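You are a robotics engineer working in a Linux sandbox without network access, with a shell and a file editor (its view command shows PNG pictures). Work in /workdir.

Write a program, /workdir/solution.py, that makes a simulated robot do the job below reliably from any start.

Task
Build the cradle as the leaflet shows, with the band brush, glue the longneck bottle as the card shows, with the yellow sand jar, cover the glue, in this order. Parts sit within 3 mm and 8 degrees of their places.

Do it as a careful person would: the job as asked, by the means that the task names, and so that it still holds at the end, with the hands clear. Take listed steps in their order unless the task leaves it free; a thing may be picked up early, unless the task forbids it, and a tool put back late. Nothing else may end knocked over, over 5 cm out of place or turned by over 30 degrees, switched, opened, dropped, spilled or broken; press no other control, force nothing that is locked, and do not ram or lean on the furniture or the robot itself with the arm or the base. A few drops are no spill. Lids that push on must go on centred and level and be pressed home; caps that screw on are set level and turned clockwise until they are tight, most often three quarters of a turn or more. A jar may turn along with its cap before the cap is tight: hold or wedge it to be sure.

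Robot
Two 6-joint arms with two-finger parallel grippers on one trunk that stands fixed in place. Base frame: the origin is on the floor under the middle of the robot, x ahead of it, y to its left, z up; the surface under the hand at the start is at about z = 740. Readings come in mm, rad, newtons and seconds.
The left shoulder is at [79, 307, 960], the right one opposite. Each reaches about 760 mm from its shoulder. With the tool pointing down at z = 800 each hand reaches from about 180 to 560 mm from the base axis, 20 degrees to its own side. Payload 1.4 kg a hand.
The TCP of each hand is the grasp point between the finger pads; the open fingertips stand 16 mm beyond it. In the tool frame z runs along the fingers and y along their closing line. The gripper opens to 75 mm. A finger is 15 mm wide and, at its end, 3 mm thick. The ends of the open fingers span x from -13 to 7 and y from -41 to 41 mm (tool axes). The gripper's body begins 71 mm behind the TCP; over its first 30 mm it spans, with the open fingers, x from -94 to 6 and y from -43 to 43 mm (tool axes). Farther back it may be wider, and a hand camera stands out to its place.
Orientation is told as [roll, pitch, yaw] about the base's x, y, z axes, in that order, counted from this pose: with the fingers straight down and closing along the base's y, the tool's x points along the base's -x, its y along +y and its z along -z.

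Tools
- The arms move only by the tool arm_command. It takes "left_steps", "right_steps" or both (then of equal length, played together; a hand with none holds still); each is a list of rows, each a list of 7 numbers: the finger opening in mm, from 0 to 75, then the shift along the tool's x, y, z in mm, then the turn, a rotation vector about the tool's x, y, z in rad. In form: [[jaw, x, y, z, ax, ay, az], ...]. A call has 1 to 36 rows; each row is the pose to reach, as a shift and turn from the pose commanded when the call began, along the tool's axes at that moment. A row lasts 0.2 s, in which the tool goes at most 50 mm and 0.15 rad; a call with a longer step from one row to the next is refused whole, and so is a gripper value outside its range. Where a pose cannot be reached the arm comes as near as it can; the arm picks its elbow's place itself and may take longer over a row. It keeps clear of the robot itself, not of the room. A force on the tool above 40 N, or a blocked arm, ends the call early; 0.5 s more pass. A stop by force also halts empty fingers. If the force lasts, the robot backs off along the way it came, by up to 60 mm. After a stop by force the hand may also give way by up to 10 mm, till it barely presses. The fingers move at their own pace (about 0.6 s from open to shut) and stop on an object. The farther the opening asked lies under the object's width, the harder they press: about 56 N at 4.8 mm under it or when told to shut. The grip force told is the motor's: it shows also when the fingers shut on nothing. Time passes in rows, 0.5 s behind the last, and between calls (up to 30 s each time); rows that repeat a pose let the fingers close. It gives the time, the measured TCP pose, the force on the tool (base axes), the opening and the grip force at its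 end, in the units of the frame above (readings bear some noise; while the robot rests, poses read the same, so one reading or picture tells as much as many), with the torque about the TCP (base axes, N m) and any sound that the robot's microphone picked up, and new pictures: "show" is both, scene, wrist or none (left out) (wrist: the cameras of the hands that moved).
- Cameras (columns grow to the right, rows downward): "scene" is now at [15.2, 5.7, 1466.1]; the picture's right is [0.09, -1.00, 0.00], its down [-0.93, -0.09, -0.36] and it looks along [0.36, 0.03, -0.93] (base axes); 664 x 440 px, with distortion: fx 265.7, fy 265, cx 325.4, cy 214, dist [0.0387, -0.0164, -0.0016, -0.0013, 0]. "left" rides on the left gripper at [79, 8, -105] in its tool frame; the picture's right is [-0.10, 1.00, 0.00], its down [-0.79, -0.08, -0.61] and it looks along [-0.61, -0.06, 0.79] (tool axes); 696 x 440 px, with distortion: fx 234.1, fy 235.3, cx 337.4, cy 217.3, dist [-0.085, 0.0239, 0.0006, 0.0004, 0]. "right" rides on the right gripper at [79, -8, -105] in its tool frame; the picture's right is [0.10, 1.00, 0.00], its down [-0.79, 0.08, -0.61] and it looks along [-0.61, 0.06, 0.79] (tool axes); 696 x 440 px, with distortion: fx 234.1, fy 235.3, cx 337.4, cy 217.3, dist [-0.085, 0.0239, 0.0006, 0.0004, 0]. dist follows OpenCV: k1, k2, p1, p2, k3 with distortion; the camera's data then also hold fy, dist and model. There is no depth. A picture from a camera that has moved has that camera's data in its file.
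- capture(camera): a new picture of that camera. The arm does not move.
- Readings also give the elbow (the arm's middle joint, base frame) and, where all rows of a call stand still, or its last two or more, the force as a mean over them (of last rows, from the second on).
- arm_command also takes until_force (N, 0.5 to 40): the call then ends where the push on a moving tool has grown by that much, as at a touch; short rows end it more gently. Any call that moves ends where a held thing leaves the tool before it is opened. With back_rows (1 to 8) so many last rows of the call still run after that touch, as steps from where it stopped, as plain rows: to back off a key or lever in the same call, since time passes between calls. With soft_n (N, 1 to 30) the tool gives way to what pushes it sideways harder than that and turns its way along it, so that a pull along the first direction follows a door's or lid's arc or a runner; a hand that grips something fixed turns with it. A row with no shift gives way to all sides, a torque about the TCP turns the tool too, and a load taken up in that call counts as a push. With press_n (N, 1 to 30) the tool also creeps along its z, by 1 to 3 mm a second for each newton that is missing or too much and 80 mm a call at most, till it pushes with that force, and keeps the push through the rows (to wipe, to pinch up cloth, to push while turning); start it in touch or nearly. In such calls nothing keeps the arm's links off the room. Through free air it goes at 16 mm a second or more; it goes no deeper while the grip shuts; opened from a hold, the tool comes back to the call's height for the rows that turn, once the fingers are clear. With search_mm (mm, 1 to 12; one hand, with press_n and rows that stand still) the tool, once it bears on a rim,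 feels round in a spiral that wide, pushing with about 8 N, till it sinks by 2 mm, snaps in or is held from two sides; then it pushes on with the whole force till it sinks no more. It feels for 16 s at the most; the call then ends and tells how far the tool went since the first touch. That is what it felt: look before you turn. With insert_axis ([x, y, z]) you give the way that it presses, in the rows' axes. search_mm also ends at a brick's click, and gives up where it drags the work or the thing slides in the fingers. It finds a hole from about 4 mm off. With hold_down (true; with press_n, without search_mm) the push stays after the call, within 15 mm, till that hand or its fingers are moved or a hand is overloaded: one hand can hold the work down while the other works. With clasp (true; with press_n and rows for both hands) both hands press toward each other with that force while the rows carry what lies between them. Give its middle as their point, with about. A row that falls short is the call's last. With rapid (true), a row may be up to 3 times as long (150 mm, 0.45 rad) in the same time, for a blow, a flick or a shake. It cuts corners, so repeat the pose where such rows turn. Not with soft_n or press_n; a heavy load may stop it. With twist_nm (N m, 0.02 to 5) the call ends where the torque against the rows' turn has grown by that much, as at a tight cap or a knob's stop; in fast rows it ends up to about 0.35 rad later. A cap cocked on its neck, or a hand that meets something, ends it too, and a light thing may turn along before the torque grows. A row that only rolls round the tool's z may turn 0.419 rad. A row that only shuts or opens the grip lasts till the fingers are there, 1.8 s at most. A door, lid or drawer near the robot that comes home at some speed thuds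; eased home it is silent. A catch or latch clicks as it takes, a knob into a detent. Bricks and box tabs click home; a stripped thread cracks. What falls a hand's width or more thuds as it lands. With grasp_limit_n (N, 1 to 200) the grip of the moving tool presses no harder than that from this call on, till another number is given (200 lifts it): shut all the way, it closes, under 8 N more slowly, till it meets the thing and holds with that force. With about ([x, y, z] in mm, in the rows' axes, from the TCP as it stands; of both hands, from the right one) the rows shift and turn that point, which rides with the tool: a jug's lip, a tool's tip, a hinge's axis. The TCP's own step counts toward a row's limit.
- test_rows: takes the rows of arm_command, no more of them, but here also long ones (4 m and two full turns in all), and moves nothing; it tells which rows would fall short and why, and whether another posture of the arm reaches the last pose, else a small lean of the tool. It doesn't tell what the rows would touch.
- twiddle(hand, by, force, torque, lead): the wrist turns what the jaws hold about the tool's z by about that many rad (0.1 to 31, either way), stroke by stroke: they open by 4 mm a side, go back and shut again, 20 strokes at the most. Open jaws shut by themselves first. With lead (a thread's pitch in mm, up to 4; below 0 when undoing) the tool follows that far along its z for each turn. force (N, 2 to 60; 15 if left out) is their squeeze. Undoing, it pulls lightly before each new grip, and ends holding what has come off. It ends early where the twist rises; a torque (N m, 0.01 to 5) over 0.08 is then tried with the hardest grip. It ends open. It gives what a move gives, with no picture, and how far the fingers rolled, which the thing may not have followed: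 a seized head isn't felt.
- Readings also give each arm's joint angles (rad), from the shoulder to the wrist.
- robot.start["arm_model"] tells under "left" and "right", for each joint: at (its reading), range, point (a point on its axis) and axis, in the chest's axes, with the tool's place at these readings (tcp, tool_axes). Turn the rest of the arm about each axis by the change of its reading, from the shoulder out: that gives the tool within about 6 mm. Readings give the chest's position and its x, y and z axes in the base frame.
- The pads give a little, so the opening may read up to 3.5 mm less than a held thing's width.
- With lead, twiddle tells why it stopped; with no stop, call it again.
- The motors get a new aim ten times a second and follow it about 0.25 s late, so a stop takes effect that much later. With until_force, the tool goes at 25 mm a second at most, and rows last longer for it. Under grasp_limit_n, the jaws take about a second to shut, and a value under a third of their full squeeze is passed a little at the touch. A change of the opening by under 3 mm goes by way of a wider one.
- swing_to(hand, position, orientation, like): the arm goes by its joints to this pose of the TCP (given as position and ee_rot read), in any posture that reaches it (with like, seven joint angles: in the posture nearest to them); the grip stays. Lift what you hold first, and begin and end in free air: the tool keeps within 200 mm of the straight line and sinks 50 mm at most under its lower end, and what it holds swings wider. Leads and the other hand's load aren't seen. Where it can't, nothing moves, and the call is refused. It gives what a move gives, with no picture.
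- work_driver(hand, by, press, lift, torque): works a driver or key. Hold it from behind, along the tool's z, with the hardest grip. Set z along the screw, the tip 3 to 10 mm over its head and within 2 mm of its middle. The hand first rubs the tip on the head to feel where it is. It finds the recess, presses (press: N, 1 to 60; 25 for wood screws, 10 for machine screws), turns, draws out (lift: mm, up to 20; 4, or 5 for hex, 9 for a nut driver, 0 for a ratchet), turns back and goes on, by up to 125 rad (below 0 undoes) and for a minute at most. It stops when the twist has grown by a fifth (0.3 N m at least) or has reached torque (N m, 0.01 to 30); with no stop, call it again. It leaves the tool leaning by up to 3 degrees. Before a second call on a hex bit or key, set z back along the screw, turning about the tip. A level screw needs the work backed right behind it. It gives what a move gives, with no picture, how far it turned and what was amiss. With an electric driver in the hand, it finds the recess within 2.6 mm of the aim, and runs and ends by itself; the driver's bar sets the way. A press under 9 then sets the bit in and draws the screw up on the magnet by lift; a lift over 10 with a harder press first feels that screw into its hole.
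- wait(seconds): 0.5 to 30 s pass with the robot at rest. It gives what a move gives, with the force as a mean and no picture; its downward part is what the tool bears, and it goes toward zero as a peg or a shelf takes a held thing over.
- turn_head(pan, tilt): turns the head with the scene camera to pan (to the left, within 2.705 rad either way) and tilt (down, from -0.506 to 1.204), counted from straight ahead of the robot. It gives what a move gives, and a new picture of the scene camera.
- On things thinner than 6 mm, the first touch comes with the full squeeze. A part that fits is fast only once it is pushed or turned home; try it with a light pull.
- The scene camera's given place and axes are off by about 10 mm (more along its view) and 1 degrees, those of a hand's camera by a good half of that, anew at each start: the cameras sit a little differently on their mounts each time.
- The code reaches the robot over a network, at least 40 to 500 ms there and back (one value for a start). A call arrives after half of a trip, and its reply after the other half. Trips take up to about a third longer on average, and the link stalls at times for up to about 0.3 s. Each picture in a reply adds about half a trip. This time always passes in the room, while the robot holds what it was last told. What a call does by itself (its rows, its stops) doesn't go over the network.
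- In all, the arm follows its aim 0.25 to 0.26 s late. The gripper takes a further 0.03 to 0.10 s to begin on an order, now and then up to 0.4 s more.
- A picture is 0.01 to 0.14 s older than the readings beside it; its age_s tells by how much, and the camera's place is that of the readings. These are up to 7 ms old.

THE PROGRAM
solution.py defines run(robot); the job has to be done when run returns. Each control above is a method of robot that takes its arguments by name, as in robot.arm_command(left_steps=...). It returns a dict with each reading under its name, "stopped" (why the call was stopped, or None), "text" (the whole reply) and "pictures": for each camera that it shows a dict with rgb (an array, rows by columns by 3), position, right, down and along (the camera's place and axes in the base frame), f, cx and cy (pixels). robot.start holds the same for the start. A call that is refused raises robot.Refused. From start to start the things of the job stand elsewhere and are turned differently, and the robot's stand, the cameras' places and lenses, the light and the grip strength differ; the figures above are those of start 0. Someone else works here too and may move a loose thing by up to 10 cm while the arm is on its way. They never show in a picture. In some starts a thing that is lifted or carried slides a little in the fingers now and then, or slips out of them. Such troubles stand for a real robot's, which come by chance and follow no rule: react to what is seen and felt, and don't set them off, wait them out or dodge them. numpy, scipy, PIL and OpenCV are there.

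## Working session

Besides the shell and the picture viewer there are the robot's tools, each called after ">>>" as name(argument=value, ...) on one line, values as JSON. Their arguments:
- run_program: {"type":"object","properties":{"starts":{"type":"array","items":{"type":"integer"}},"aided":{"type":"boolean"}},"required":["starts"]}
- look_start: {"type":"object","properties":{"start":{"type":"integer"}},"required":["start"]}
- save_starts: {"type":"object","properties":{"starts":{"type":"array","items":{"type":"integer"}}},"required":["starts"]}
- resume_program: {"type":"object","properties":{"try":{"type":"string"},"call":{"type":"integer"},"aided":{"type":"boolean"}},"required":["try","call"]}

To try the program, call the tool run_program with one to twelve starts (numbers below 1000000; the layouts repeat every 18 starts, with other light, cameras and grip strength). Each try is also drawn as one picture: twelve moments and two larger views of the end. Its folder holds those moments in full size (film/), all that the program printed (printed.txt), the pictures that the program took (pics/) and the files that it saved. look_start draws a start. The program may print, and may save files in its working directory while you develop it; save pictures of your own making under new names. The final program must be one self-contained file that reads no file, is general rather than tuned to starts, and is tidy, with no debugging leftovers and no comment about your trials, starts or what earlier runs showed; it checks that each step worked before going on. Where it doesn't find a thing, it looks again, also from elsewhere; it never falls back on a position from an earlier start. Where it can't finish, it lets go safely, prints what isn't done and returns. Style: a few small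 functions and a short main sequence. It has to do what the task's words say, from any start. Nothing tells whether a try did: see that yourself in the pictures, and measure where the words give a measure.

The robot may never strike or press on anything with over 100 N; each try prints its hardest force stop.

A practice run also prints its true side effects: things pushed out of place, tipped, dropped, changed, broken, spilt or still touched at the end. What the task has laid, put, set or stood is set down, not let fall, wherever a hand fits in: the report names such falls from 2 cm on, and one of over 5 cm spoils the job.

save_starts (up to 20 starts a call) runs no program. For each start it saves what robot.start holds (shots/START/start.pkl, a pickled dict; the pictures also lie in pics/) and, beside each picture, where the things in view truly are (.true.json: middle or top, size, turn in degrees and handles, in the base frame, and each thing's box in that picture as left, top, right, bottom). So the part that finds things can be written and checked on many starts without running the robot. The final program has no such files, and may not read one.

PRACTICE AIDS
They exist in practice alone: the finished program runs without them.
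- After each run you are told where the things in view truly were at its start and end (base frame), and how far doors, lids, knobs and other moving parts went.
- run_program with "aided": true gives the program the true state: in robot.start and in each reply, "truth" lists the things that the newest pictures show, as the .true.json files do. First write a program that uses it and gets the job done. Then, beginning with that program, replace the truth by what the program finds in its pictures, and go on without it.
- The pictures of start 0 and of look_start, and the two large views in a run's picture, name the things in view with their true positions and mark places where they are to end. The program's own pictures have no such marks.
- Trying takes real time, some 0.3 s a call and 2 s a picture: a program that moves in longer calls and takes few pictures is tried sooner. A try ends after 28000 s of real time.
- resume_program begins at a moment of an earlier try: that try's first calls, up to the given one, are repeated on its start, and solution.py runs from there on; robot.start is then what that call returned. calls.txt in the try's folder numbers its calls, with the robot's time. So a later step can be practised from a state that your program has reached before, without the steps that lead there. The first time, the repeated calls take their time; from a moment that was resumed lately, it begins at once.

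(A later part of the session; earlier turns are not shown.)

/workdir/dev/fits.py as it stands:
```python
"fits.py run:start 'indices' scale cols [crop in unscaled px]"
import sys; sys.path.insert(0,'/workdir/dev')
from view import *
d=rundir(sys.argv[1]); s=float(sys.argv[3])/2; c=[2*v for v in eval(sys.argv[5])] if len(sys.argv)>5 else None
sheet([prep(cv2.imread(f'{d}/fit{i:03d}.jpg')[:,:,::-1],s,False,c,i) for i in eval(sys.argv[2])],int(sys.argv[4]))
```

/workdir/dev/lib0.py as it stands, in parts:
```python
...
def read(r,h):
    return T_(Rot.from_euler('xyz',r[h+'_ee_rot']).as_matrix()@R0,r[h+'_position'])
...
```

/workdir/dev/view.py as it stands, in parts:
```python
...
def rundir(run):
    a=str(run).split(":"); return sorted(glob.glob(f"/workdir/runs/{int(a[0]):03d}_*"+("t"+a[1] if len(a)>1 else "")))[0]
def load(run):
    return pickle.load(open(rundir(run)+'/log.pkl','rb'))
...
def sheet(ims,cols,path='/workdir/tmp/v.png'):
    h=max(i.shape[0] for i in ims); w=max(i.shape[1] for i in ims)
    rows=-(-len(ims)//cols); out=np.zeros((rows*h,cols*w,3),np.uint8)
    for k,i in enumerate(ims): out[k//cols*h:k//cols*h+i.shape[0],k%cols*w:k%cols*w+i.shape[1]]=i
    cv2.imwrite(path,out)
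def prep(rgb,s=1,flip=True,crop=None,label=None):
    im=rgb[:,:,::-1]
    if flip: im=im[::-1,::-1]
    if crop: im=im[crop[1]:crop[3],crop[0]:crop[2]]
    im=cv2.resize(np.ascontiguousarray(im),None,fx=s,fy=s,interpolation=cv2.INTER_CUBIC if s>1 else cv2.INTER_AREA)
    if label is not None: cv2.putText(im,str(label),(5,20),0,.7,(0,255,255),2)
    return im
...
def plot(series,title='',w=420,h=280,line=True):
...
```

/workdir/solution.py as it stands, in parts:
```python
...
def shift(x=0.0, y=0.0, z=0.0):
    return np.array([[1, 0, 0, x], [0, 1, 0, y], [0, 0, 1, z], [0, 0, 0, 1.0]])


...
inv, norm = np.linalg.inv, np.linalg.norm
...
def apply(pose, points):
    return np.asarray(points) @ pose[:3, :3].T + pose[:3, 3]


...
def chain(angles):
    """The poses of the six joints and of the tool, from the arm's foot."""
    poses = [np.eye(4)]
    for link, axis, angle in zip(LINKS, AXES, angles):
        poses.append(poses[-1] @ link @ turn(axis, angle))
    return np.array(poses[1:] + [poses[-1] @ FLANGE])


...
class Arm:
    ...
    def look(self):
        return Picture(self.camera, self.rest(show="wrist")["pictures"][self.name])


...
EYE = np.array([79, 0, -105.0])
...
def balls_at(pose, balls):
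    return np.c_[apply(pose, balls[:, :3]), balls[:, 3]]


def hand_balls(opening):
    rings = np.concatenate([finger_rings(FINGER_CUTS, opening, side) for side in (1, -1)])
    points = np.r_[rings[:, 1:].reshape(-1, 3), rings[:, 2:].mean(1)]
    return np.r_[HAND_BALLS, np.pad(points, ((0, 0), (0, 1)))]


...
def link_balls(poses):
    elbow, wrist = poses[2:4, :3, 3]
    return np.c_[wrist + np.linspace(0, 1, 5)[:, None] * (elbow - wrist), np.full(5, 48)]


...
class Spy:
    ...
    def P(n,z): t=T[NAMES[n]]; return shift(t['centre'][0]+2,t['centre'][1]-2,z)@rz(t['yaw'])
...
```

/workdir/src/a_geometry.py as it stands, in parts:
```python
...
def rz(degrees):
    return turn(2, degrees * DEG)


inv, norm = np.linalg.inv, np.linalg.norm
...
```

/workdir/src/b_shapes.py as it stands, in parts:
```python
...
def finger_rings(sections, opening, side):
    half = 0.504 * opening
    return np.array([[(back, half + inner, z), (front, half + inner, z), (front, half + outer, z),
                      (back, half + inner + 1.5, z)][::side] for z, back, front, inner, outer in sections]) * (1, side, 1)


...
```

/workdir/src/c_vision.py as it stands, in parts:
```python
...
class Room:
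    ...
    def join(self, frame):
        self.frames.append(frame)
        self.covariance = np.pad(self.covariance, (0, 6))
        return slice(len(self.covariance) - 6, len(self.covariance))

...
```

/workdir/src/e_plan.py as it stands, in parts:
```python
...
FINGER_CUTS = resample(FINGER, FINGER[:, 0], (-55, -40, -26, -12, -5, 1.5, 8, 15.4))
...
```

>>> run_program(starts=[5,6,17,19,23], aided=true)

```text
start 5: the program ran to its end; ended at 652 s after 331 calls; force stops 0; side effects: cradle crank is still touched; cradle bottle is still touched; picture: runs/013_start5/film.png
truly, at the start (base frame, mm): cradle bed middle [387.0, 42.0, 748.0], turned 87.0 degrees; roller cheek middle [489.0, 447.0, 767.0], turned -87.0 degrees; roller cheek middle [492.0, 392.0, 767.0], turned -87.0 degrees; rubber roller middle [311.0, 406.0, 762.0], turned -48.0 degrees; rubber roller middle [366.0, 408.0, 762.0], turned -48.0 degrees; end stop middle [494.0, 337.0, 789.0], turned -87.0 degrees; neck fork middle [497.0, 277.0, 780.0], turned -87.0 degrees; catch pan middle [350.0, 278.0, 757.0], turned -87.0 degrees; sand guard middle [414.0, 411.0, 794.0], turned -87.0 degrees; longneck bottle middle [543.0, -253.0, 779.0], turned 106.0 degrees; crank cork middle [355.0, -425.0, 751.0], turned 106.0 degrees; band brush middle [470.0, -213.0, 765.0], turned 90.0 degrees; yellow sand jar middle [387.0, -176.0, 779.0], turned 75.0 degrees; glue jar middle [315.0, -280.0, 787.0], turned 110.0 degrees; cradle parts tray middle [418.0, 349.0, 761.0], turned -87.0 degrees; bottle and brush tray middle [515.0, -255.0, 761.0], turned -90.0 degrees
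truly, at the end (base frame, mm): cradle bed middle [393.0, 16.0, 748.0], turned 56.0 degrees; roller cheek middle [328.0, -81.0, 767.0], turned -124.0 degrees; roller cheek middle [380.0, -4.0, 767.0], turned -124.0 degrees; rubber roller middle [333.0, -30.0, 776.0], turned -34.0 degrees; rubber roller middle [373.0, -57.0, 776.0], turned -34.0 degrees; end stop middle [316.0, -98.0, 789.0], turned -124.0 degrees; neck fork middle [443.0, 90.0, 780.0], turned -124.0 degrees; catch pan middle [417.0, 51.0, 757.0], turned -124.0 degrees; sand guard middle [365.0, 86.0, 794.0], turned 56.0 degrees; longneck bottle middle [383.0, 1.0, 809.0], turned -34.0 degrees; crank cork middle [454.0, 119.0, 820.0], turned 146.0 degrees; band brush middle [470.0, -213.0, 765.0], turned 90.0 degrees; yellow sand jar middle [387.0, -176.0, 779.0], turned 75.0 degrees; cradle parts tray middle [418.0, 349.0, 761.0], turned -87.0 degrees; glue jar middle [315.0, -280.0, 787.0], turned 110.0 degrees; bottle cradle leaflet middle [757.0, 84.0, 873.0], turned -75.0 degrees

start 6: the program ran to its end; ended at 190 s after 102 calls; force stops 0; side effects: cradle roller1 is still touched; picture: runs/013_start6/film.png
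truly, at the start (base frame, mm): cradle bed middle [422.0, 85.0, 748.0], turned 0.0 degrees; roller cheek middle [509.0, 450.0, 767.0], turned -84.0 degrees; roller cheek middle [515.0, 396.0, 767.0], turned -84.0 degrees; rubber roller middle [333.0, 400.0, 762.0], turned -45.0 degrees; rubber roller middle [388.0, 405.0, 762.0], turned -45.0 degrees; end stop middle [520.0, 341.0, 789.0], turned -84.0 degrees; neck fork middle [526.0, 281.0, 780.0], turned -84.0 degrees; catch pan middle [379.0, 273.0, 757.0], turned -84.0 degrees; sand guard middle [436.0, 410.0, 794.0], turned -84.0 degrees; longneck bottle middle [543.0, -223.0, 779.0], turned 102.0 degrees; crank cork middle [467.0, -426.0, 751.0], turned -7.0 degrees; band brush middle [474.0, -176.0, 765.0], turned 85.0 degrees; yellow sand jar middle [317.0, -174.0, 779.0], turned 9.0 degrees; glue jar middle [321.0, -343.0, 787.0], turned 57.0 degrees; bottle and brush tray middle [515.0, -222.0, 761.0], turned -95.0 degrees; cradle parts tray middle [444.0, 348.0, 761.0], turned -84.0 degrees
truly, at the end (base frame, mm): cradle bed middle [390.0, 21.0, 748.0], turned 56.0 degrees; roller cheek middle [326.0, -77.0, 767.0], turned -124.0 degrees; roller cheek middle [377.0, 0.0, 767.0], turned -124.0 degrees; rubber roller middle [333.0, 399.0, 762.0], turned -174.0 degrees; rubber roller middle [368.0, -50.0, 789.0], turned -120.0 degrees; end stop middle [520.0, 341.0, 789.0], turned -84.0 degrees; neck fork middle [526.0, 281.0, 780.0], turned -84.0 degrees; catch pan middle [379.0, 273.0, 757.0], turned -84.0 degrees; sand guard middle [435.0, 410.0, 794.0], turned -84.0 degrees; longneck bottle middle [543.0, -223.0, 779.0], turned 102.0 degrees; crank cork middle [467.0, -426.0, 751.0], turned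 -7.0 degrees; band brush middle [474.0, -176.0, 765.0], turned 85.0 degrees; yellow sand jar middle [317.0, -174.0, 779.0], turned 9.0 degrees; bottle and brush tray middle [515.0, -222.0, 761.0], turned -95.0 degrees; glue jar middle [321.0, -343.0, 787.0], turned 57.0 degrees; cradle parts tray middle [444.0, 348.0, 761.0], turned -84.0 degrees

start 17: the program ran to its end; ended at 324 s after 161 calls; force stops 0; side effects: cradle pan is still touched; picture: runs/013_start17/film.png
truly, at the start (base frame, mm): cradle bed middle [395.0, 55.0, 748.0], turned -90.0 degrees; roller cheek middle [444.0, 483.0, 767.0], turned -89.0 degrees; roller cheek middle [445.0, 428.0, 767.0], turned -89.0 degrees; rubber roller middle [265.0, 446.0, 762.0], turned -50.0 degrees; rubber roller middle [320.0, 448.0, 762.0], turned -50.0 degrees; end stop middle [446.0, 373.0, 789.0], turned -89.0 degrees; neck fork middle [448.0, 313.0, 780.0], turned -89.0 degrees; catch pan middle [301.0, 317.0, 757.0], turned -89.0 degrees; sand guard middle [368.0, 449.0, 794.0], turned -89.0 degrees; longneck bottle middle [493.0, -253.0, 779.0], turned 111.0 degrees; crank cork middle [367.0, -203.0, 752.0], turned -38.0 degrees; band brush middle [420.0, -213.0, 765.0], turned 90.0 degrees; yellow sand jar middle [276.0, -247.0, 779.0], turned -137.0 degrees; cradle parts tray middle [371.0, 387.0, 761.0], turned -89.0 degrees; glue jar middle [277.0, -344.0, 787.0], turned 104.0 degrees; bottle and brush tray middle [465.0, -255.0, 761.0], turned -90.0 degrees
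truly, at the end (base frame, mm): cradle bed middle [396.0, 15.0, 748.0], turned 56.0 degrees; roller cheek middle [330.0, -82.0, 767.0], turned -124.0 degrees; roller cheek middle [382.0, -5.0, 767.0], turned -124.0 degrees; rubber roller middle [336.0, -30.0, 776.0], turned 146.0 degrees; rubber roller middle [375.0, -57.0, 776.0], turned -34.0 degrees; end stop middle [446.0, 373.0, 789.0], turned -89.0 degrees; neck fork middle [448.0, 313.0, 780.0], turned -89.0 degrees; catch pan middle [422.0, 56.0, 767.0], turned 56.0 degrees; sand guard middle [368.0, 449.0, 794.0], turned -89.0 degrees; longneck bottle middle [494.0, -254.0, 779.0], turned 0.0 degrees; crank cork middle [368.0, -202.0, 751.0], turned -36.0 degrees; band brush middle [422.0, -213.0, 765.0], turned 90.0 degrees; yellow sand jar middle [276.0, -247.0, 779.0], turned -137.0 degrees; bottle cradle leaflet middle [701.0, 79.0, 873.0], turned -83.0 degrees; bottle and brush tray middle [467.0, -256.0, 761.0], turned -90.0 degrees; cradle parts tray middle [371.0, 387.0, 761.0], turned -89.0 degrees

start 19: the program ran to its end; ended at 292 s after 137 calls; force stops 0; side effects: none; picture: runs/013_start19/film.png
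truly, at the start (base frame, mm): cradle bed middle [445.0, 55.0, 748.0], turned -90.0 degrees; roller cheek middle [500.0, 474.0, 767.0], turned -85.0 degrees; roller cheek middle [505.0, 419.0, 767.0], turned -85.0 degrees; rubber roller middle [324.0, 427.0, 762.0], turned -46.0 degrees; rubber roller middle [378.0, 431.0, 762.0], turned -46.0 degrees; end stop middle [509.0, 365.0, 789.0], turned -85.0 degrees; neck fork middle [514.0, 305.0, 780.0], turned -85.0 degrees; catch pan middle [367.0, 300.0, 757.0], turned -85.0 degrees; sand guard middle [426.0, 435.0, 794.0], turned -85.0 degrees; longneck bottle middle [543.0, -253.0, 779.0], turned 106.0 degrees; crank cork middle [460.0, -443.0, 751.0], turned 114.0 degrees; band brush middle [470.0, -213.0, 765.0], turned 90.0 degrees; yellow sand jar middle [345.0, -189.0, 779.0], turned -53.0 degrees; glue jar middle [308.0, -347.0, 787.0], turned 104.0 degrees; cradle parts tray middle [433.0, 373.0, 761.0], turned -85.0 degrees; bottle and brush tray middle [515.0, -255.0, 761.0], turned -90.0 degrees
truly, at the end (base frame, mm): cradle bed middle [393.0, 17.0, 748.0], turned 57.0 degrees; roller cheek middle [329.0, -82.0, 767.0], turned -122.0 degrees; roller cheek middle [380.0, -3.0, 767.0], turned -123.0 degrees; rubber roller middle [333.0, -31.0, 776.0], turned 147.0 degrees; rubber roller middle [374.0, -55.0, 776.0], turned -33.0 degrees; end stop middle [509.0, 364.0, 789.0], turned -85.0 degrees; neck fork middle [514.0, 304.0, 780.0], turned -85.0 degrees; catch pan middle [361.0, 329.0, 757.0], turned -85.0 degrees; sand guard middle [426.0, 435.0, 794.0], turned -85.0 degrees; longneck bottle middle [543.0, -253.0, 779.0], turned 106.0 degrees; crank cork middle [460.0, -443.0, 751.0], turned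 114.0 degrees; band brush middle [470.0, -213.0, 765.0], turned 90.0 degrees; yellow sand jar middle [345.0, -189.0, 779.0], turned -53.0 degrees; cradle parts tray middle [433.0, 373.0, 761.0], turned -85.0 degrees; glue jar middle [308.0, -347.0, 787.0], turned 104.0 degrees; bottle and brush tray middle [515.0, -255.0, 761.0], turned -90.0 degrees

start 23: the program ran to its end; ended at 708 s after 332 calls; force stops 0; side effects: none; picture: runs/013_start23/film.png
truly, at the start (base frame, mm): cradle bed middle [387.0, 42.0, 748.0], turned 87.0 degrees; roller cheek middle [489.0, 447.0, 767.0], turned -87.0 degrees; roller cheek middle [491.0, 392.0, 767.0], turned -87.0 degrees; rubber roller middle [311.0, 406.0, 762.0], turned -48.0 degrees; rubber roller middle [365.0, 409.0, 762.0], turned -48.0 degrees; end stop middle [494.0, 337.0, 789.0], turned -87.0 degrees; neck fork middle [497.0, 277.0, 780.0], turned -87.0 degrees; catch pan middle [349.0, 278.0, 757.0], turned -87.0 degrees; sand guard middle [413.0, 411.0, 794.0], turned -87.0 degrees; longneck bottle middle [543.0, -253.0, 779.0], turned 106.0 degrees; crank cork middle [355.0, -425.0, 751.0], turned 106.0 degrees; band brush middle [470.0, -212.0, 765.0], turned 90.0 degrees; yellow sand jar middle [387.0, -175.0, 779.0], turned 75.0 degrees; glue jar middle [315.0, -280.0, 787.0], turned 110.0 degrees; cradle parts tray middle [418.0, 349.0, 761.0], turned -87.0 degrees; bottle and brush tray middle [515.0, -255.0, 761.0], turned -90.0 degrees
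truly, at the end (base frame, mm): cradle bed middle [383.0, 24.0, 748.0], turned 56.0 degrees; roller cheek middle [318.0, -74.0, 767.0], turned -124.0 degrees; roller cheek middle [370.0, 4.0, 767.0], turned -124.0 degrees; rubber roller middle [323.0, -23.0, 776.0], turned 146.0 degrees; rubber roller middle [363.0, -50.0, 776.0], turned -34.0 degrees; end stop middle [306.0, -92.0, 789.0], turned -124.0 degrees; neck fork middle [433.0, 98.0, 780.0], turned -124.0 degrees; catch pan middle [407.0, 59.0, 757.0], turned -124.0 degrees; sand guard middle [353.0, 95.0, 794.0], turned 56.0 degrees; longneck bottle middle [372.0, 7.0, 809.0], turned 146.0 degrees; crank cork middle [443.0, 125.0, 819.0], turned 146.0 degrees; band brush middle [470.0, -212.0, 765.0], turned 90.0 degrees; yellow sand jar middle [387.0, -175.0, 779.0], turned 75.0 degrees; glue jar middle [315.0, -280.0, 787.0], turned 110.0 degrees; cradle parts tray middle [418.0, 349.0, 761.0], turned -87.0 degrees; bottle and brush tray middle [515.0, -255.0, 761.0], turned -90.0 degrees
```

```bash
cd /workdir; cat > dev/tail.sh <<'E'
#!/bin/bash
# tail.sh run start pattern|N : compact log
f=$(ls -d /workdir/runs/$(printf %03d $1)_start$2)/out.txt
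if [[ $3 =~ ^[0-9]+$ ]]; then grep -v '^ *[~^]\|^  File\|^Traceback\|^    [a-z]\|easiest' $f | tail -n $3; else sed -n "/$3/,${4:-\$}p" $f | grep -v '^ *[~^]\|^  File\|^Traceback\|^    [a-z]\|easiest'; fi | sed 's/  */ /g; s/\[ /[/g; s/\.0\b//g; s/\. / /g; s/-0\b\([^.]\)/0\1/g; s/ t=[0-9]*//; s/ moved//; s/truth/T/; s/np.float64//g' | cut -c1-230
E
chmod +x dev/tail.sh; dev/tail.sh 13 5 "CHECKPOINT laid"; echo; dev/tail.sh 13 23 "CHECKPOINT crank"; echo; dev/tail.sh 13 6 14; echo;  dev/tail.sh 13 17 18; echo; dev/tail.sh 13 19 8
```

```text
CHECKPOINT laid call 279 t 562.1
 fit228 [281] crank 1 0.91 [1.4 -1.6 -1.2 -5.4 -0.2 -0.2] T [-3.3 3.1 2 ]
 fit229 [281] crank 1 0.90 [0.1 0 -0.2 -0.2 -0.2 0 ] T [-3.4 3.1 2 ]
 fit230 [283] crank 1 0.87 [0.3 1.3 0.8 -0.2 -0.1 0.1] T [-3.4 2.6 1.7]
 fit231 [285] crank 1 0.84 [-0.2 -0.4 0.5 -0.2 -0.2 -0.1] T [-3.4 2.8 1.4]
 fit232 [293] crank 1 0.71 [0.7 -0.4 3 -0.6 0.3 -0.6] T [-3.8 2.8 1.6]
 fit233 [293] crank 1 0.74 [0 -0.1 -0.1 -0.4 -0.1 -0.2] T [-3.9 3 1.7]
 fit234 [293] crank 1 0.75 [0 -0.2 -0.2 -1.4 -0.1 -1.2] T [-4.3 3.6 2.3]
 fit235 [293] crank 1 0.77 [0 -0.4 -0.2 -1.4 0 -1.4] T [-4.4 3.7 2.5]
 fit236 [295] crank 1 0.70 [1.2 0.7 1.4 -0.1 -0.2 0.1] T [-4 3.8 1.7]
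 fit237 [297] crank 1 0.60 [0.6 1.5 0.6 0 -0.2 0.3] T [-2.9 3.2 1.9]
 fit238 [308] bed 1 0.96 [0.2 -0.6 0.2 0 0 0.1] T [-2.7 1.9 0 ]
 fit239 [308] bed 1 0.73 [1.7 0.1 0.7 0 -0.1 0 ] T [-2.8 1.6 0 ]
 fit240 [308] crank 1 0.76 [0.6 0.8 1.2 0.4 0.4 1 ] T [-2.4 1.5 1.1]
 fit241 [308] crank 1 0.68 [-0.8 1.1 0.9 0 0 0.2] T [-2.2 1.7 0.5]
 fit242 [308] crank 1 0.75 [0.6 1 1.2 0.4 0.3 1.4] T [-2.3 1.5 0.7]
 fit243 [308] crank 1 0.74 [-0.8 1.2 1 0.1 0 0.1] T [-2 1.8 0 ]
 fit244 [308] crank 1 0.79 [0.4 2.9 1.1 0.2 -0.2 1.2] T [-1.6 1.2 -0.9]
 fit245 [308] crank 1 0.75 [-0.2 -1.1 0.4 0.3 0.4 0.7] T [-1.7 1.8 -0.7]
 fit246 [311] bed 1 0.94 [0.1 -0.1 0.5 -0.1 0 0 ] T [-2.8 1.7 0 ]
 fit247 [311] bed 1 0.74 [-0.4 0 -0.2 0 0 0 ] T [-2.7 1.8 0 ]
 fit248 [311] crank 1 0.75 [0 -0.1 0 0.1 0 0.2] T [-3.4 2.2 1.3]
 fit249 [311] crank 1 0.72 [-0.6 0.8 0.4 0 0 0.1] T [-3.2 2.4 0.9]
 fit250 [311] crank 1 0.75 [0 -0.2 0 0.2 -0.1 0.4] T [-3.4 2.3 1.2]
 fit251 [311] crank 1 0.76 [-0.6 0.8 0.4 0 0 0.1] T [-3.1 2.4 0.7]
 fit252 [311] crank 1 0.77 [-0.7 1.3 0.3 0.2 0 -0.1] T [-2.8 2.6 0.1]
 fit253 [311] crank 1 0.74 [0.5 -0.9 -0.2 0 -0.1 0.7] T [-3 2.5 0.5]
 fit254 [313] bottle+bed 10 0.72 [0.5 -0.1 -0.1 -0.1 -0.1 -0.1] T [-4.1 -1 -0.3]
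 fit255 [313] bottle 1 0.77 [-0.2 0 -0.4 0 0.3 -0.1] T [-4.2 -0.6 0.5]
 fit256 [315] bottle 1 0.79 [-0.1 0.2 0.5 -0.2 0 0.1] T [-4.1 -0.6 0.4]
 fit257 [317] bottle 1 0.87 [-0.7 0.9 0 0 0.1 0 ] T [-4 -0.6 0.4]
CHECKPOINT crank call 319 t 637.7
 fit258 [321] bottle 1 0.43 [-1.3 0.3 -0.2 0 -0.1 0 ] T [-3.4 -0.1 0.3]
 fit259 [321] bottle 1 0.85 [-0.2 0.3 0 -0.1 -0.1 0.1] T [-3.3 -0.1 0.3]
 fit260 [321] bottle 1 0.42 [-2.6 0.3 -0.1 0 0 -0.1] T [-2.4 1.5 0.5]
 fit261 [321] bottle 1 0.85 [0.2 0.2 0 0.1 -0.2 0.1] T [-2.4 1.3 0.2]
 fit262 [321] bottle 1 0.85 [-0.7 0.4 0 -0.1 -0.1 0.1] T [-3.1 -0.4 0.4]
 fit263 [321] bottle 1 0.42 [-0.7 -0.4 0 0 -0.1 0 ] T [-3 0.1 0.3]
 fit264 [321] crank 1 0.76 [0.1 -0.1 0.1 0 0 0.1] T [-3.6 1 1 ]
 fit265 [321] crank 1 None FAIL [0 0 0 0 0 0.] T [-3.6 1 1 ]
 fit266 [321] crank 1 0.75 [0.1 -0.2 0.1 0 0 0.3] T [-3.6 1 0.9]
 fit267 [321] crank 1 None FAIL [0 0 0 0 0 -0.] T [-3.6 1 0.9]
 fit268 [321] crank 1 None FAIL [0 0 0 0 0 0.] T [-3.5 1 1 ]
 fit269 [321] crank 1 0.75 [0.1 -0.2 0.1 0 0 0.3] T [-3.6 1 1 ]
 trim [15.73 0.68 -0.22 0.03 0.27 -0.71]
 in [3.74 -0.45 0.61 -0.15 0.29 -0.05] [('longneck ', [383, 1, 809], -34), ('crank cor', [457, 122, 819], 144)]
 push 2 [-0.62 -0.5 -0.36 -0.06 -0.06 0.26] [('end stop', [316, -98, 789], -124), ('longneck ', [383, 1, 809], -34), ('crank cor', [455, 119, 819], 145)]
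 push 3.5 [-1.72 0.27 -0.72 0.19 0.06 -0.09] [('end stop', [316, -98, 789], -124), ('longneck ', [383, 1, 809], -34), ('crank cor', [454, 119, 819], 145)]
 push 5 [-2.1 0.58 -0.91 0.14 -0.12 -0.26] [('end stop', [316, -98, 789], -124), ('longneck ', [383, 1, 809], -34), ('crank cor', [454, 119, 819], 145)]
 [330] arm_command {'heard': 'snap'}
 push 6.5 [-2.99 1.4 -0.22 0.1 -0.01 -0.53] [('end stop', [316, -98, 789], -124), ('longneck ', [383, 1, 809], -34), ('crank cor', [454, 119, 820], 146)]
 for arm, plan in plans.items()}, **options)
Refused: row 1 steps farther than a row can; nothing
END calls 331 t 652.2 cpu 55

CHECKPOINT crank call 317 t 680
 fit292 [319] bottle 1 0.54 [-2.2 0.4 -0.5 0 -0.2 0 ] T [-4.8 -0.4 0.2]
 fit293 [319] bottle 1 0.87 [-0.1 0 0.3 0.3 0 0 ] T [-4.8 -0.4 0.2]
 fit294 [319] bottle 1 0.52 [-2.4 -0.1 -0.2 0 0 0.1] T [-4.2 0.6 0.5]
 fit295 [319] bottle 1 0.84 [0.7 0.1 0.4 0.3 -0.1 0 ] T [-4.2 0.3 0.4]
 fit296 [319] bottle 1 0.84 [-0.8 0.1 0.3 0.3 0 0.1] T [-5 -0.8 0.3]
 fit297 [319] bottle 1 0.52 [-1.5 0.1 -0.3 0.1 0 0 ] T [-4.3 0.1 0.3]
 fit298 [319] crank 1 0.78 [0 -0.1 0.1 0 0 0.1] T [-4.1 1.8 1 ]
 fit299 [319] crank 1 None FAIL [0 0 0 0 0 0.] T [-4.1 1.8 1 ]
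 fit300 [319] crank 1 0.79 [0.1 -0.1 0.1 0 0 0.1] T [-4.1 1.8 1 ]
 fit301 [319] crank 1 None FAIL [0 0 0 0 0 0.] T [-4.1 1.8 1 ]
 fit302 [319] crank 1 None FAIL [0 0 0 0 0 -0.] T [-4.1 1.8 1 ]
 fit303 [319] crank 1 0.78 [0.1 -0.1 0.1 0 0 0.1] T [-4.1 1.8 1 ]
 trim [18.15 0.2 -0.25 -0.07 -0.02 0.11]
 in [6.36 -0.91 0.94 -0.26 0.35 0.25] [('longneck ', [372, 7, 809], 146), ('crank cor', [447, 131, 819], 145)]
 [323] arm_command {'heard': 'snap'}
 push 2 [-1.98 -0.32 0.05 0.22 0.12 -0.18] [('end stop', [306, -92, 789], -124), ('longneck ', [372, 7, 809], 146), ('crank cor', [443, 125, 819], 146)]
CHECKPOINT built call 332 t 708.3
END calls 332 t 708.3 cpu 59

 fit70 [94] roller 1 0.62 [-0.8 -0.6 0.5 0 0.8 -1.1] T [-2.3 1 -1 ]
 fit71 [94] roller 1 0.83 [0.7 0.4 -0.5 0 -1 0.9] T [-2.5 0.2 -0.4]
 fit72 [97] bed 1 0.96 [-0.9 -0.5 -0.1 0 0 -0.2] T [-1.6 1 0 ]
 fit73 [97] bed 1 0.89 [0.5 0.6 0.2 0.1 0 0.1] T [-1.5 0.8 0 ]
 fit74 [97] roller 1 0.82 [0 0 0.1 0 -0.1 0 ] T [-0.9 0.6 -1.2]
 fit75 [97] roller 1 0.54 [0 -0.1 0 0 0.1 0 ] T [-1 0.6 -1.2]
 fit76 [97] roller 1 0.85 [0.1 0 0.2 0 -0.2 0 ] T [-1 0.5 -1.3]
 fit77 [97] roller 1 0.48 [0 -0.1 -0.1 0 0.1 0 ] T [-1 0.5 -1.3]
 fit78 [97] roller 1 0.67 [-0.3 -0.1 0 0 1.3 -0.2] T [-0.7 0.9 -1.1]
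 fit79 [97] roller 1 0.85 [0.3 0 -0.2 -0.1 -0.8 0.2] T [-1 0.6 -1 ]
 trim [0.64 1.32 4.08 0.14 0.13 -0.01]
 down [0.93 3.03 13.94 0.53 -0.27 0 ]
<run_path>.Trouble: the roller did not go home
END calls 102 t 189.8 cpu 16

 fit114 [147] pan 1 0.74 [0.9 -0.4 -0.5 -0.1 -2.3 -1 ] T [-0.9 0.7 0.5]
 fit115 [147] pan 1 0.58 [-0.2 0.3 0.2 -0.2 0.1 -0.1] T [-0.6 0.8 0.3]
 fit116 [147] pan 1 0.71 [0.1 0.3 -0.4 0 0.4 -0.2] T [-0.2 0.6 0.3]
 fit117 [147] pan 1 0.63 [0.1 -0.2 0.3 -0.1 -0.6 0.2] T [-0.4 0.8 0.1]
 [148] arm_command {'left hand out of reach, approached as far as the arm can': 'row 2 (row 2: the arm would meet the other arm; short by 5 mm and 0.017 rad)'}
 [150] arm_command {'left hand out of reach, approached as far as the arm can': 'row 2 (row 2: the arm would meet the other arm; short by 4 mm and 0.017 rad)'}
 [152] arm_command {'left hand out of reach, approached as far as the arm can': 'row 2 (row 2: the arm would meet the other arm; short by 7 mm and 0.017 rad)'}
 trim [9.54 5.47 3.67 -0.01 0.74 1.36]
 [154] arm_command {'left hand out of reach, approached as far as the arm can': 'row 3 (row 3: the arm would meet the other arm; short by 3 mm and 0 rad)'}
 press 7 [17.35 14.61 6.09] [15.99 15 12.59 4.3 -4.86 1.19]
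 [156] arm_command {'left hand out of reach, approached as far as the arm can': 'row 1 (row 1: the arm would meet the other arm; short by 9 mm and 0.017 rad)'}
 press 8.5 [14.3 11.67 19.25] [15.57 11.27 13.37 3.56 -4.95 1.11]
 [158] arm_command {'left hand out of reach, approached as far as the arm can': 'row 1 (row 1: the arm would meet the other arm; short by 9 mm and 0.017 rad)'}
 press 8.5 [14.48 11.19 18.83] [15.9 10.69 13.01 3.47 -4.99 1.27]
 press 2 [2.75 2.81 9.01] [2.75 2.81 9.01 0.87 -0.1 0.17]
 press 2 [2.77 2.09 8.95] [2.77 2.09 8.95 0.66 -0.13 0.08]
<run_path>.Trouble: the pan did not go home
END calls 161 t 323.8 cpu 25

===== pan 20
CHECKPOINT pan call 133 t 283.1
 fit96 [135] pan 1 0.54 [-0.1 0.3 -1.6 0 0 -0.6] T [-2.5 0.9 0 ]
 fit97 [135] pan 1 0.73 [0.7 0.1 -0.4 0.1 0.3 0.3] T [-2.5 1.8 0 ]
 fit98 [135] pan 1 0.88 [1.8 -0.5 1.3 -1.4 -2.3 0 ] T [-2.4 2.2 -1.3]
 fit99 [137] pan 1 0.18 FAIL [0 0 0 0 0 -0.] T [-8.4 32.2 -1.3]
<run_path>.Trouble: the pan is not where it was
END calls 137 t 291.9 cpu 22
```

```bash
cd /workdir
python3 dev/fits.py 13:17 "[110,111]" 0.9 2; python3 - <<'E'
import sys; sys.path.insert(0,'dev')
from view import *
exec(open('solution.py').read().split('# ======================================================= DEBUG')[0])
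np.set_printoptions(suppress=True,precision=1,linewidth=200)
L=load('13:17')
for n in (147,148,156):
  r=L[n]
  for h,side in(('left',1),('right',-1)):
    q=r[h+'_joint angles']; m=np.array([-side*q[0],q[1],q[3]-np.pi/2,q[4]-np.pi/2,side*(q[5]-np.pi/2),side*q[6]]); P=shift(60,300*side,900)@chain(m)
    print(n,h,np.degrees(m),'elbow',P[2,:3,3],'wrist',P[3,:3,3],P[4,:3,3],'tcp',P[6,:3,3],'cam',apply(P[6],EYE))
L=load('13:6')
for r in L[95:103]:
  if 'aims' in r and r['hand']=='left': print(r['n'],r['caller'][-3:],len(r['aims']),(r['wanted']-r['motors'])*1000,r['sense'],(r['motors']-r['before'])*1000,r['tool'][:3,3],[t['centre'] for t in r.get('truth') or [] if t['name']=='rubber roller'])
E
```

```text
147 left [-27.2  38.    6.  -40.   -0.1  83. ] elbow [ 222.3  216.5 1168.1] wrist [ 416.   116.9 1041. ] [411.4 119.3 967.2] tcp [376.2  88.  801.7] cam [338.5  19.4 907.3]
147 right [ 26.   55.2 -36.9 -14.3  51.3  92.7] elbow [ 272.7 -196.2 1110.8] wrist [ 498.7  -85.9 1090.8] [ 494.1  -88.2 1017. ] tcp [442.5   0.5 879. ] cam [ 503.6 -115.7  882.7]
148 left [-27.4  38.5   5.9 -39.4   1.5  83.3] elbow [ 223.7  215.2 1166.6] wrist [ 416.4  115.4 1038. ] [410.6 118.4 964.3] tcp [375.   92.5 798. ] cam [337.5  20.5 901.3]
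148 right [ 26.   55.3 -36.9 -14.3  51.3  92.7] elbow [ 273.  -196.1 1110.3] wrist [ 499.   -85.8 1089.9] [ 494.2  -88.1 1016.1] tcp [442.3   0.5 878.1] cam [ 503.5 -115.8  881.8]
156 left [-27.6  40.7   5.3 -39.9   3.2  83.6] elbow [ 230.2  211.  1160.2] wrist [ 419.3  112.  1025.8] [412.4 115.6 952.2] tcp [376.5  95.7 785.2] cam [339.   20.2 885.9]
156 right [ 26.1  55.3 -37.  -14.3  51.4  92.7] elbow [ 272.8 -195.6 1110.3] wrist [ 498.6  -84.9 1090.4] [ 494.   -87.2 1016.6] tcp [442.1   1.6 878.6] cam [ 503.5 -114.5  882.3]
95 ['lay', 'slide', 'follow'] 4 [ 4.5  3.4  2.1 -4.6  1.3 -0.2] [ 1.  1.  1. -1.  0.  1.] [  6.  14.  33. -54.   0.   8.] [371.9 -52.1 796.9] [[333.0, 399.0, 762.0], [370.0, -51.0, 795.0]]
96 ['measure', 'look', 'rest'] 1 [ 2.5  3.4  2.1 -4.6  1.3 -0.2] [ 1.  1.  1. -1.  0.  1.] [2. 0. 0. 0. 0. 0.] [371.9 -52.1 796.9] [[333.0, 399.0, 762.0], [370.0, -51.0, 795.0]]
98 ['trim', 'slide', 'follow'] 3 [-3.  17.2 -7.  -5.9  6.4 -4.2] [-1.  1. -1. -1.  1.  1.] [-8.  1. -3.  0.  5.  7.] [372.1 -50.9 796.9] [[333.0, 399.0, 762.0], [370.0, -52.0, 795.0]]
99 ['trim', 'slide', 'follow'] 3 [ -0.9  11.2   7.1 -10.9   4.3  -1.9] [-1.  1. -1. -1.  1. -1.] [ -2.   6. -14.   5.   2.  -3.] [373.3 -53.5 797.5] [[333.0, 399.0, 762.0], [371.0, -53.0, 796.0]]
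100 ['trim', 'slide', 'follow'] 3 [-1.2 11.1 -4.3 -9.   2.7  3. ] [-1.  1.  1. -1.  1. -1.] [ 0.  0. 14. -2.  1. -5.] [371.5 -50.7 794.9] [[333.0, 399.0, 762.0], [370.0, -51.0, 793.0]]
101 ['lay', 'slide', 'follow'] 9 [  0.9  25.2  11.9 -47.7   0.9  -0.4] [-1.  1.  1. -1.  1.  1.] [-2.  5.  2.  0.  2.  5.] [370.1 -49.9 792.3] [[333.0, 399.0, 762.0], [368.0, -50.0, 791.0]]
102 ['set_part', 'lay', 'press'] 8 [  0.7  22.3  10.9 -44.7  -1.5  -1.3] [ 0.  1.  1. -1.  1.  0.] [ 4.  3.  1. -3.  2.  0.] [370.3 -49.6 790.8] [[333.0, 399.0, 762.0], [368.0, -50.0, 789.0]]
```

View /workdir/tmp/v.png

```text
The path /workdir/tmp/v.png does not exist. Please provide a valid path.
```

```bash
cd /workdir && python3 - <<'E'
import sys; sys.path.insert(0,'dev')
from view import *
f=lambda r,i:prep(cv2.imread(f'{rundir(r)}/fit{i:03d}.jpg')[:,:,::-1],.45,False,None,i)
sheet([f('13:17',110),f('13:17',111),f('13:6',74),f('13:6',75)],2)
E
```

```text
(no output)
```

View /workdir/tmp/v.png

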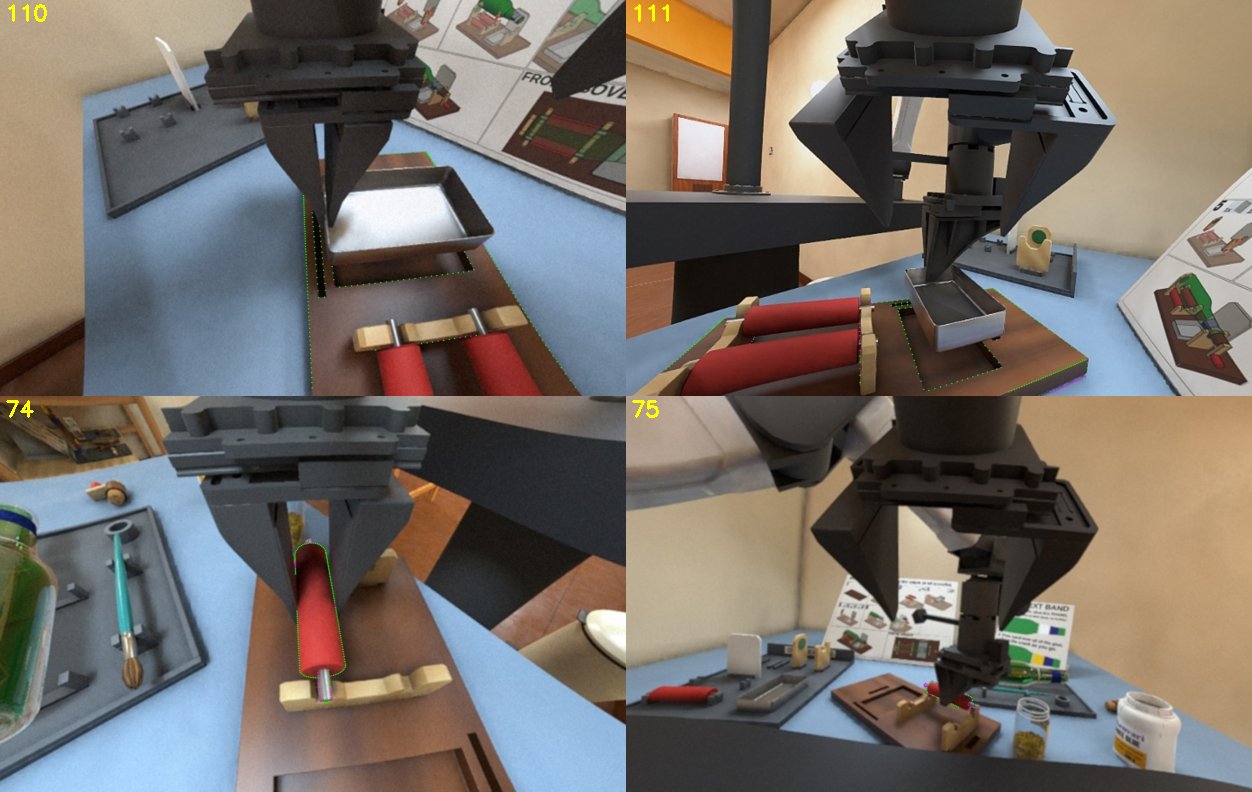

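```bash
cd /workdir && python3 - <<'E'
import sys; sys.path.insert(0,'dev')
from view import *
exec(open('solution.py').read().split('# ======================================================= DEBUG')[0])
np.set_printoptions(suppress=True,precision=1,linewidth=200)
def P(r,h):
    side=1 if h=='left' else -1
    q=r[h+'_joint angles']; m=np.array([-side*q[0],q[1],q[3]-np.pi/2,q[4]-np.pi/2,side*(q[5]-np.pi/2),side*q[6]]); return shift(60,300*side,900)@chain(m)
def gap(r):
    B=[np.r_[link_balls(P(r,h)),balls_at(P(r,h)[-1],hand_balls(r[h+'_gripper_width']))] for h in('left','right')]
    D=norm(B[0][:,None,:3]-B[1][:,:3],axis=2)-B[0][:,3:]-B[1][:,3]; i,j=np.unravel_index(D.argmin(),D.shape); return round(D.min()),int(i),int(j),r['n']
for s in (5,6,17,19,23):
    L=load(f'13:{s}'); G=sorted(gap(r) for r in L if 'left_joint angles' in r); out=[]
    for g in G:
        if all(abs(g[3]-o[3])>10 for o in out): out.append(g)
    print(s,out[:4])
ims=[]
for j in range(6):
    S=[]
    for s in (5,6,17,19,23):
        L=[r for r in load(f'13:{s}') if 'aims' in r and r['caller'][-1]=='follow' and 'lay' not in r['caller'][-3:] and 'reach' not in r['text']]
        x=np.array([(r['wanted']-r['before'])[j] for r in L])*1000; y=np.array([(r['wanted']-r['motors'])[j] for r in L])*1000
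        S.append((np.arcsinh(x/10),np.clip(y,-20,20)))
    ims.append(plot(S,f'j{j+1} short vs asinh(move/10)',440,300,False))
sheet(ims,3)
E
```

```text
5 [(17, 60, 35, 296), (22, 16, 7, 327), (46, 16, 7, 315), (61, 7, 41, 91)]
6 [(52, 3, 7, 99), (80, 5, 65, 75), (83, 8, 65, 64), (86, 5, 65, 48)]
17 [(44, 16, 38, 160), (48, 16, 32, 149), (62, 7, 41, 91), (62, 7, 41, 102)]
19 [(28, 0, 7, 103), (29, 0, 7, 91), (84, 5, 65, 49), (87, 8, 65, 36)]
23 [(16, 60, 35, 292), (22, 16, 7, 323), (48, 16, 7, 312), (64, 7, 41, 85)]
```

View /workdir/tmp/v.png

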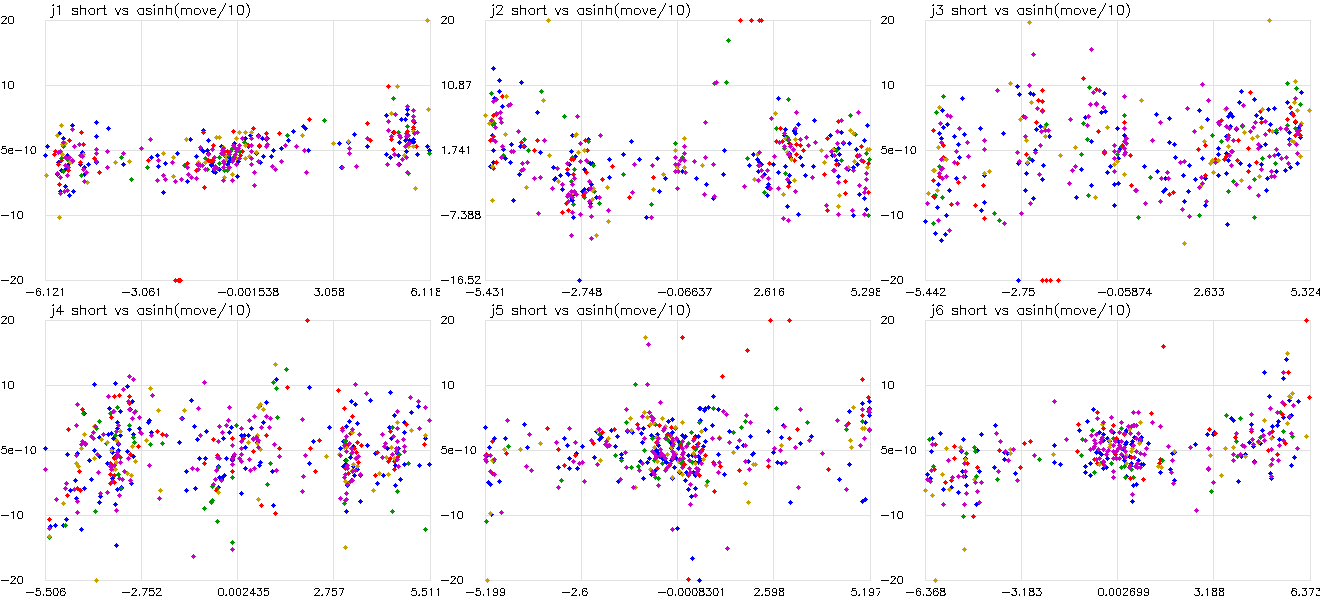

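```bash
cd /workdir && cat > dev/lib.py <<'E'
import sys; sys.path.insert(0,'/workdir/dev')
from view import *
import json
exec(''.join(open(f).read()+'\n' for f in sorted(glob.glob('/workdir/src/*.py'))))
np.set_printoptions(suppress=True,precision=1,linewidth=200)
def fitpic(r,i,s=1,crop=None): return prep(cv2.imread(f'{rundir(r)}/fit{i:03d}.jpg')[:,:,::-1],s/2,False,crop and [2*c for c in crop],i)
def snappic(r,n,s=1,crop=None): return prep(cv2.imread(f'{rundir(r)}/{n}.png')[:,:,::-1],s,False,crop,n)
E
python3 - <<'E'
exec(open('/workdir/dev/lib.py').read())
L=load('13:6'); bed=shift(390+1.5,21-.8,756)@rz(56)
for n in (96,98,99,100,101,102):
    T=inv(bed)@L[n]['tool']; print(n,T[:3,3],T[:3,2]*100,L[n]['left_wrist_force'],L[n]['left_gripper_width'])
T=inv(bed)@L[98]['tool']
for side in (1,-1): print(apply(T,finger_rings(FINGER_CUTS,21,side))[:,0 if side==1 else 3].T)
for s in (5,17,19,23):
    for r in load(f'13:{s}'):
        if 'aims' in r and r['caller'][-2:]==['lay','press']: print(s,r['held'],r['tool'][:3,3],r['tool'][:3,2]@rz(56)[:3,:3]*100,r['tool'][:3,0]@rz(56)[:3,:3]*100)
sheet([fitpic('13:6',74,2,(200,60,480,380)),fitpic('13:6',75,4,(270,240,450,400))],2)
E
```

```text
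96 [-70.9 -24.2  40.9] [  -0.3    0.7 -100. ] [-1.0, 1.0, 2.0] 21.0
98 [-69.7 -23.7  40.9] [  -0.1    0.7 -100. ] [-3.9, 4.9, 3.5] 21.0
99 [-71.3 -26.1  41.5] [  -0.     0.1 -100. ] [-4.6, 5.0, 3.2] 21.0
100 [-70.  -23.1  38.9] [   0.5    1.2 -100. ] [0.1, 0.6, 5.2] 21.0
101 [-70.1 -21.5  36.3] [   0.9    1.8 -100. ] [-1.5, 1.8, 7.9] 21.0
102 [-69.7 -21.4  34.8] [   1.1    1.9 -100. ] [-1.8, 1.5, 7.9] 21.0
[[-134.8 -125.3 -112.5  -99.7  -93.5  -87.8  -82.   -75.3]
 [ -38.4  -38.1  -36.9  -35.8  -35.2  -34.7  -34.6  -34.4]
 [  95.8   80.8   66.8   52.8   45.8   39.3   32.8   25.4]]
[[-135.2 -125.7 -112.9 -100.   -93.8  -88.1  -82.3  -75.6]
 [ -11.6  -11.4  -12.   -12.6  -12.9  -13.1  -13.   -12.9]
 [  96.    81.    67.    53.    45.9   39.4   32.9   25.5]]
5 roller [374.4 -56.9 783.6] [ -1.5 -17.  -98.5] [100.   -0.7  -1.4]
5 roller [335.5 -30.6 780.2] [  -1.     0.9 -100. ] [100.    0.7  -0.9]
5 bottle [373.7 -17.6 810.4] [ 27.6   0.4 -96.1] [-96.1   0.5 -27.6]
17 roller [375.  -58.3 783.7] [ -0.6 -16.8 -98.6] [100.   -0.2  -0.6]
17 roller [335.9 -31.1 779. ] [  -0.3    0.7 -100. ] [100.    0.2  -0.3]
19 roller [375.7 -58.5 777.7] [   0.3   -0.4 -100. ] [100.    2.6   0.2]
19 roller [335.8 -32.9 779.2] [  -0.9    0.5 -100. ] [100.    2.6  -0.9]
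23 roller [368.4 -50.7 779.8] [ -1.1 -16.5 -98.6] [100.    0.1  -1.1]
23 roller [329.  -24.5 780. ] [  -2.3   -0.4 -100. ] [100.    0.9  -2.3]
23 bottle [366.2 -11.5 809.9] [ 27.6  -0.7 -96.1] [-96.1  -0.4 -27.6]
```

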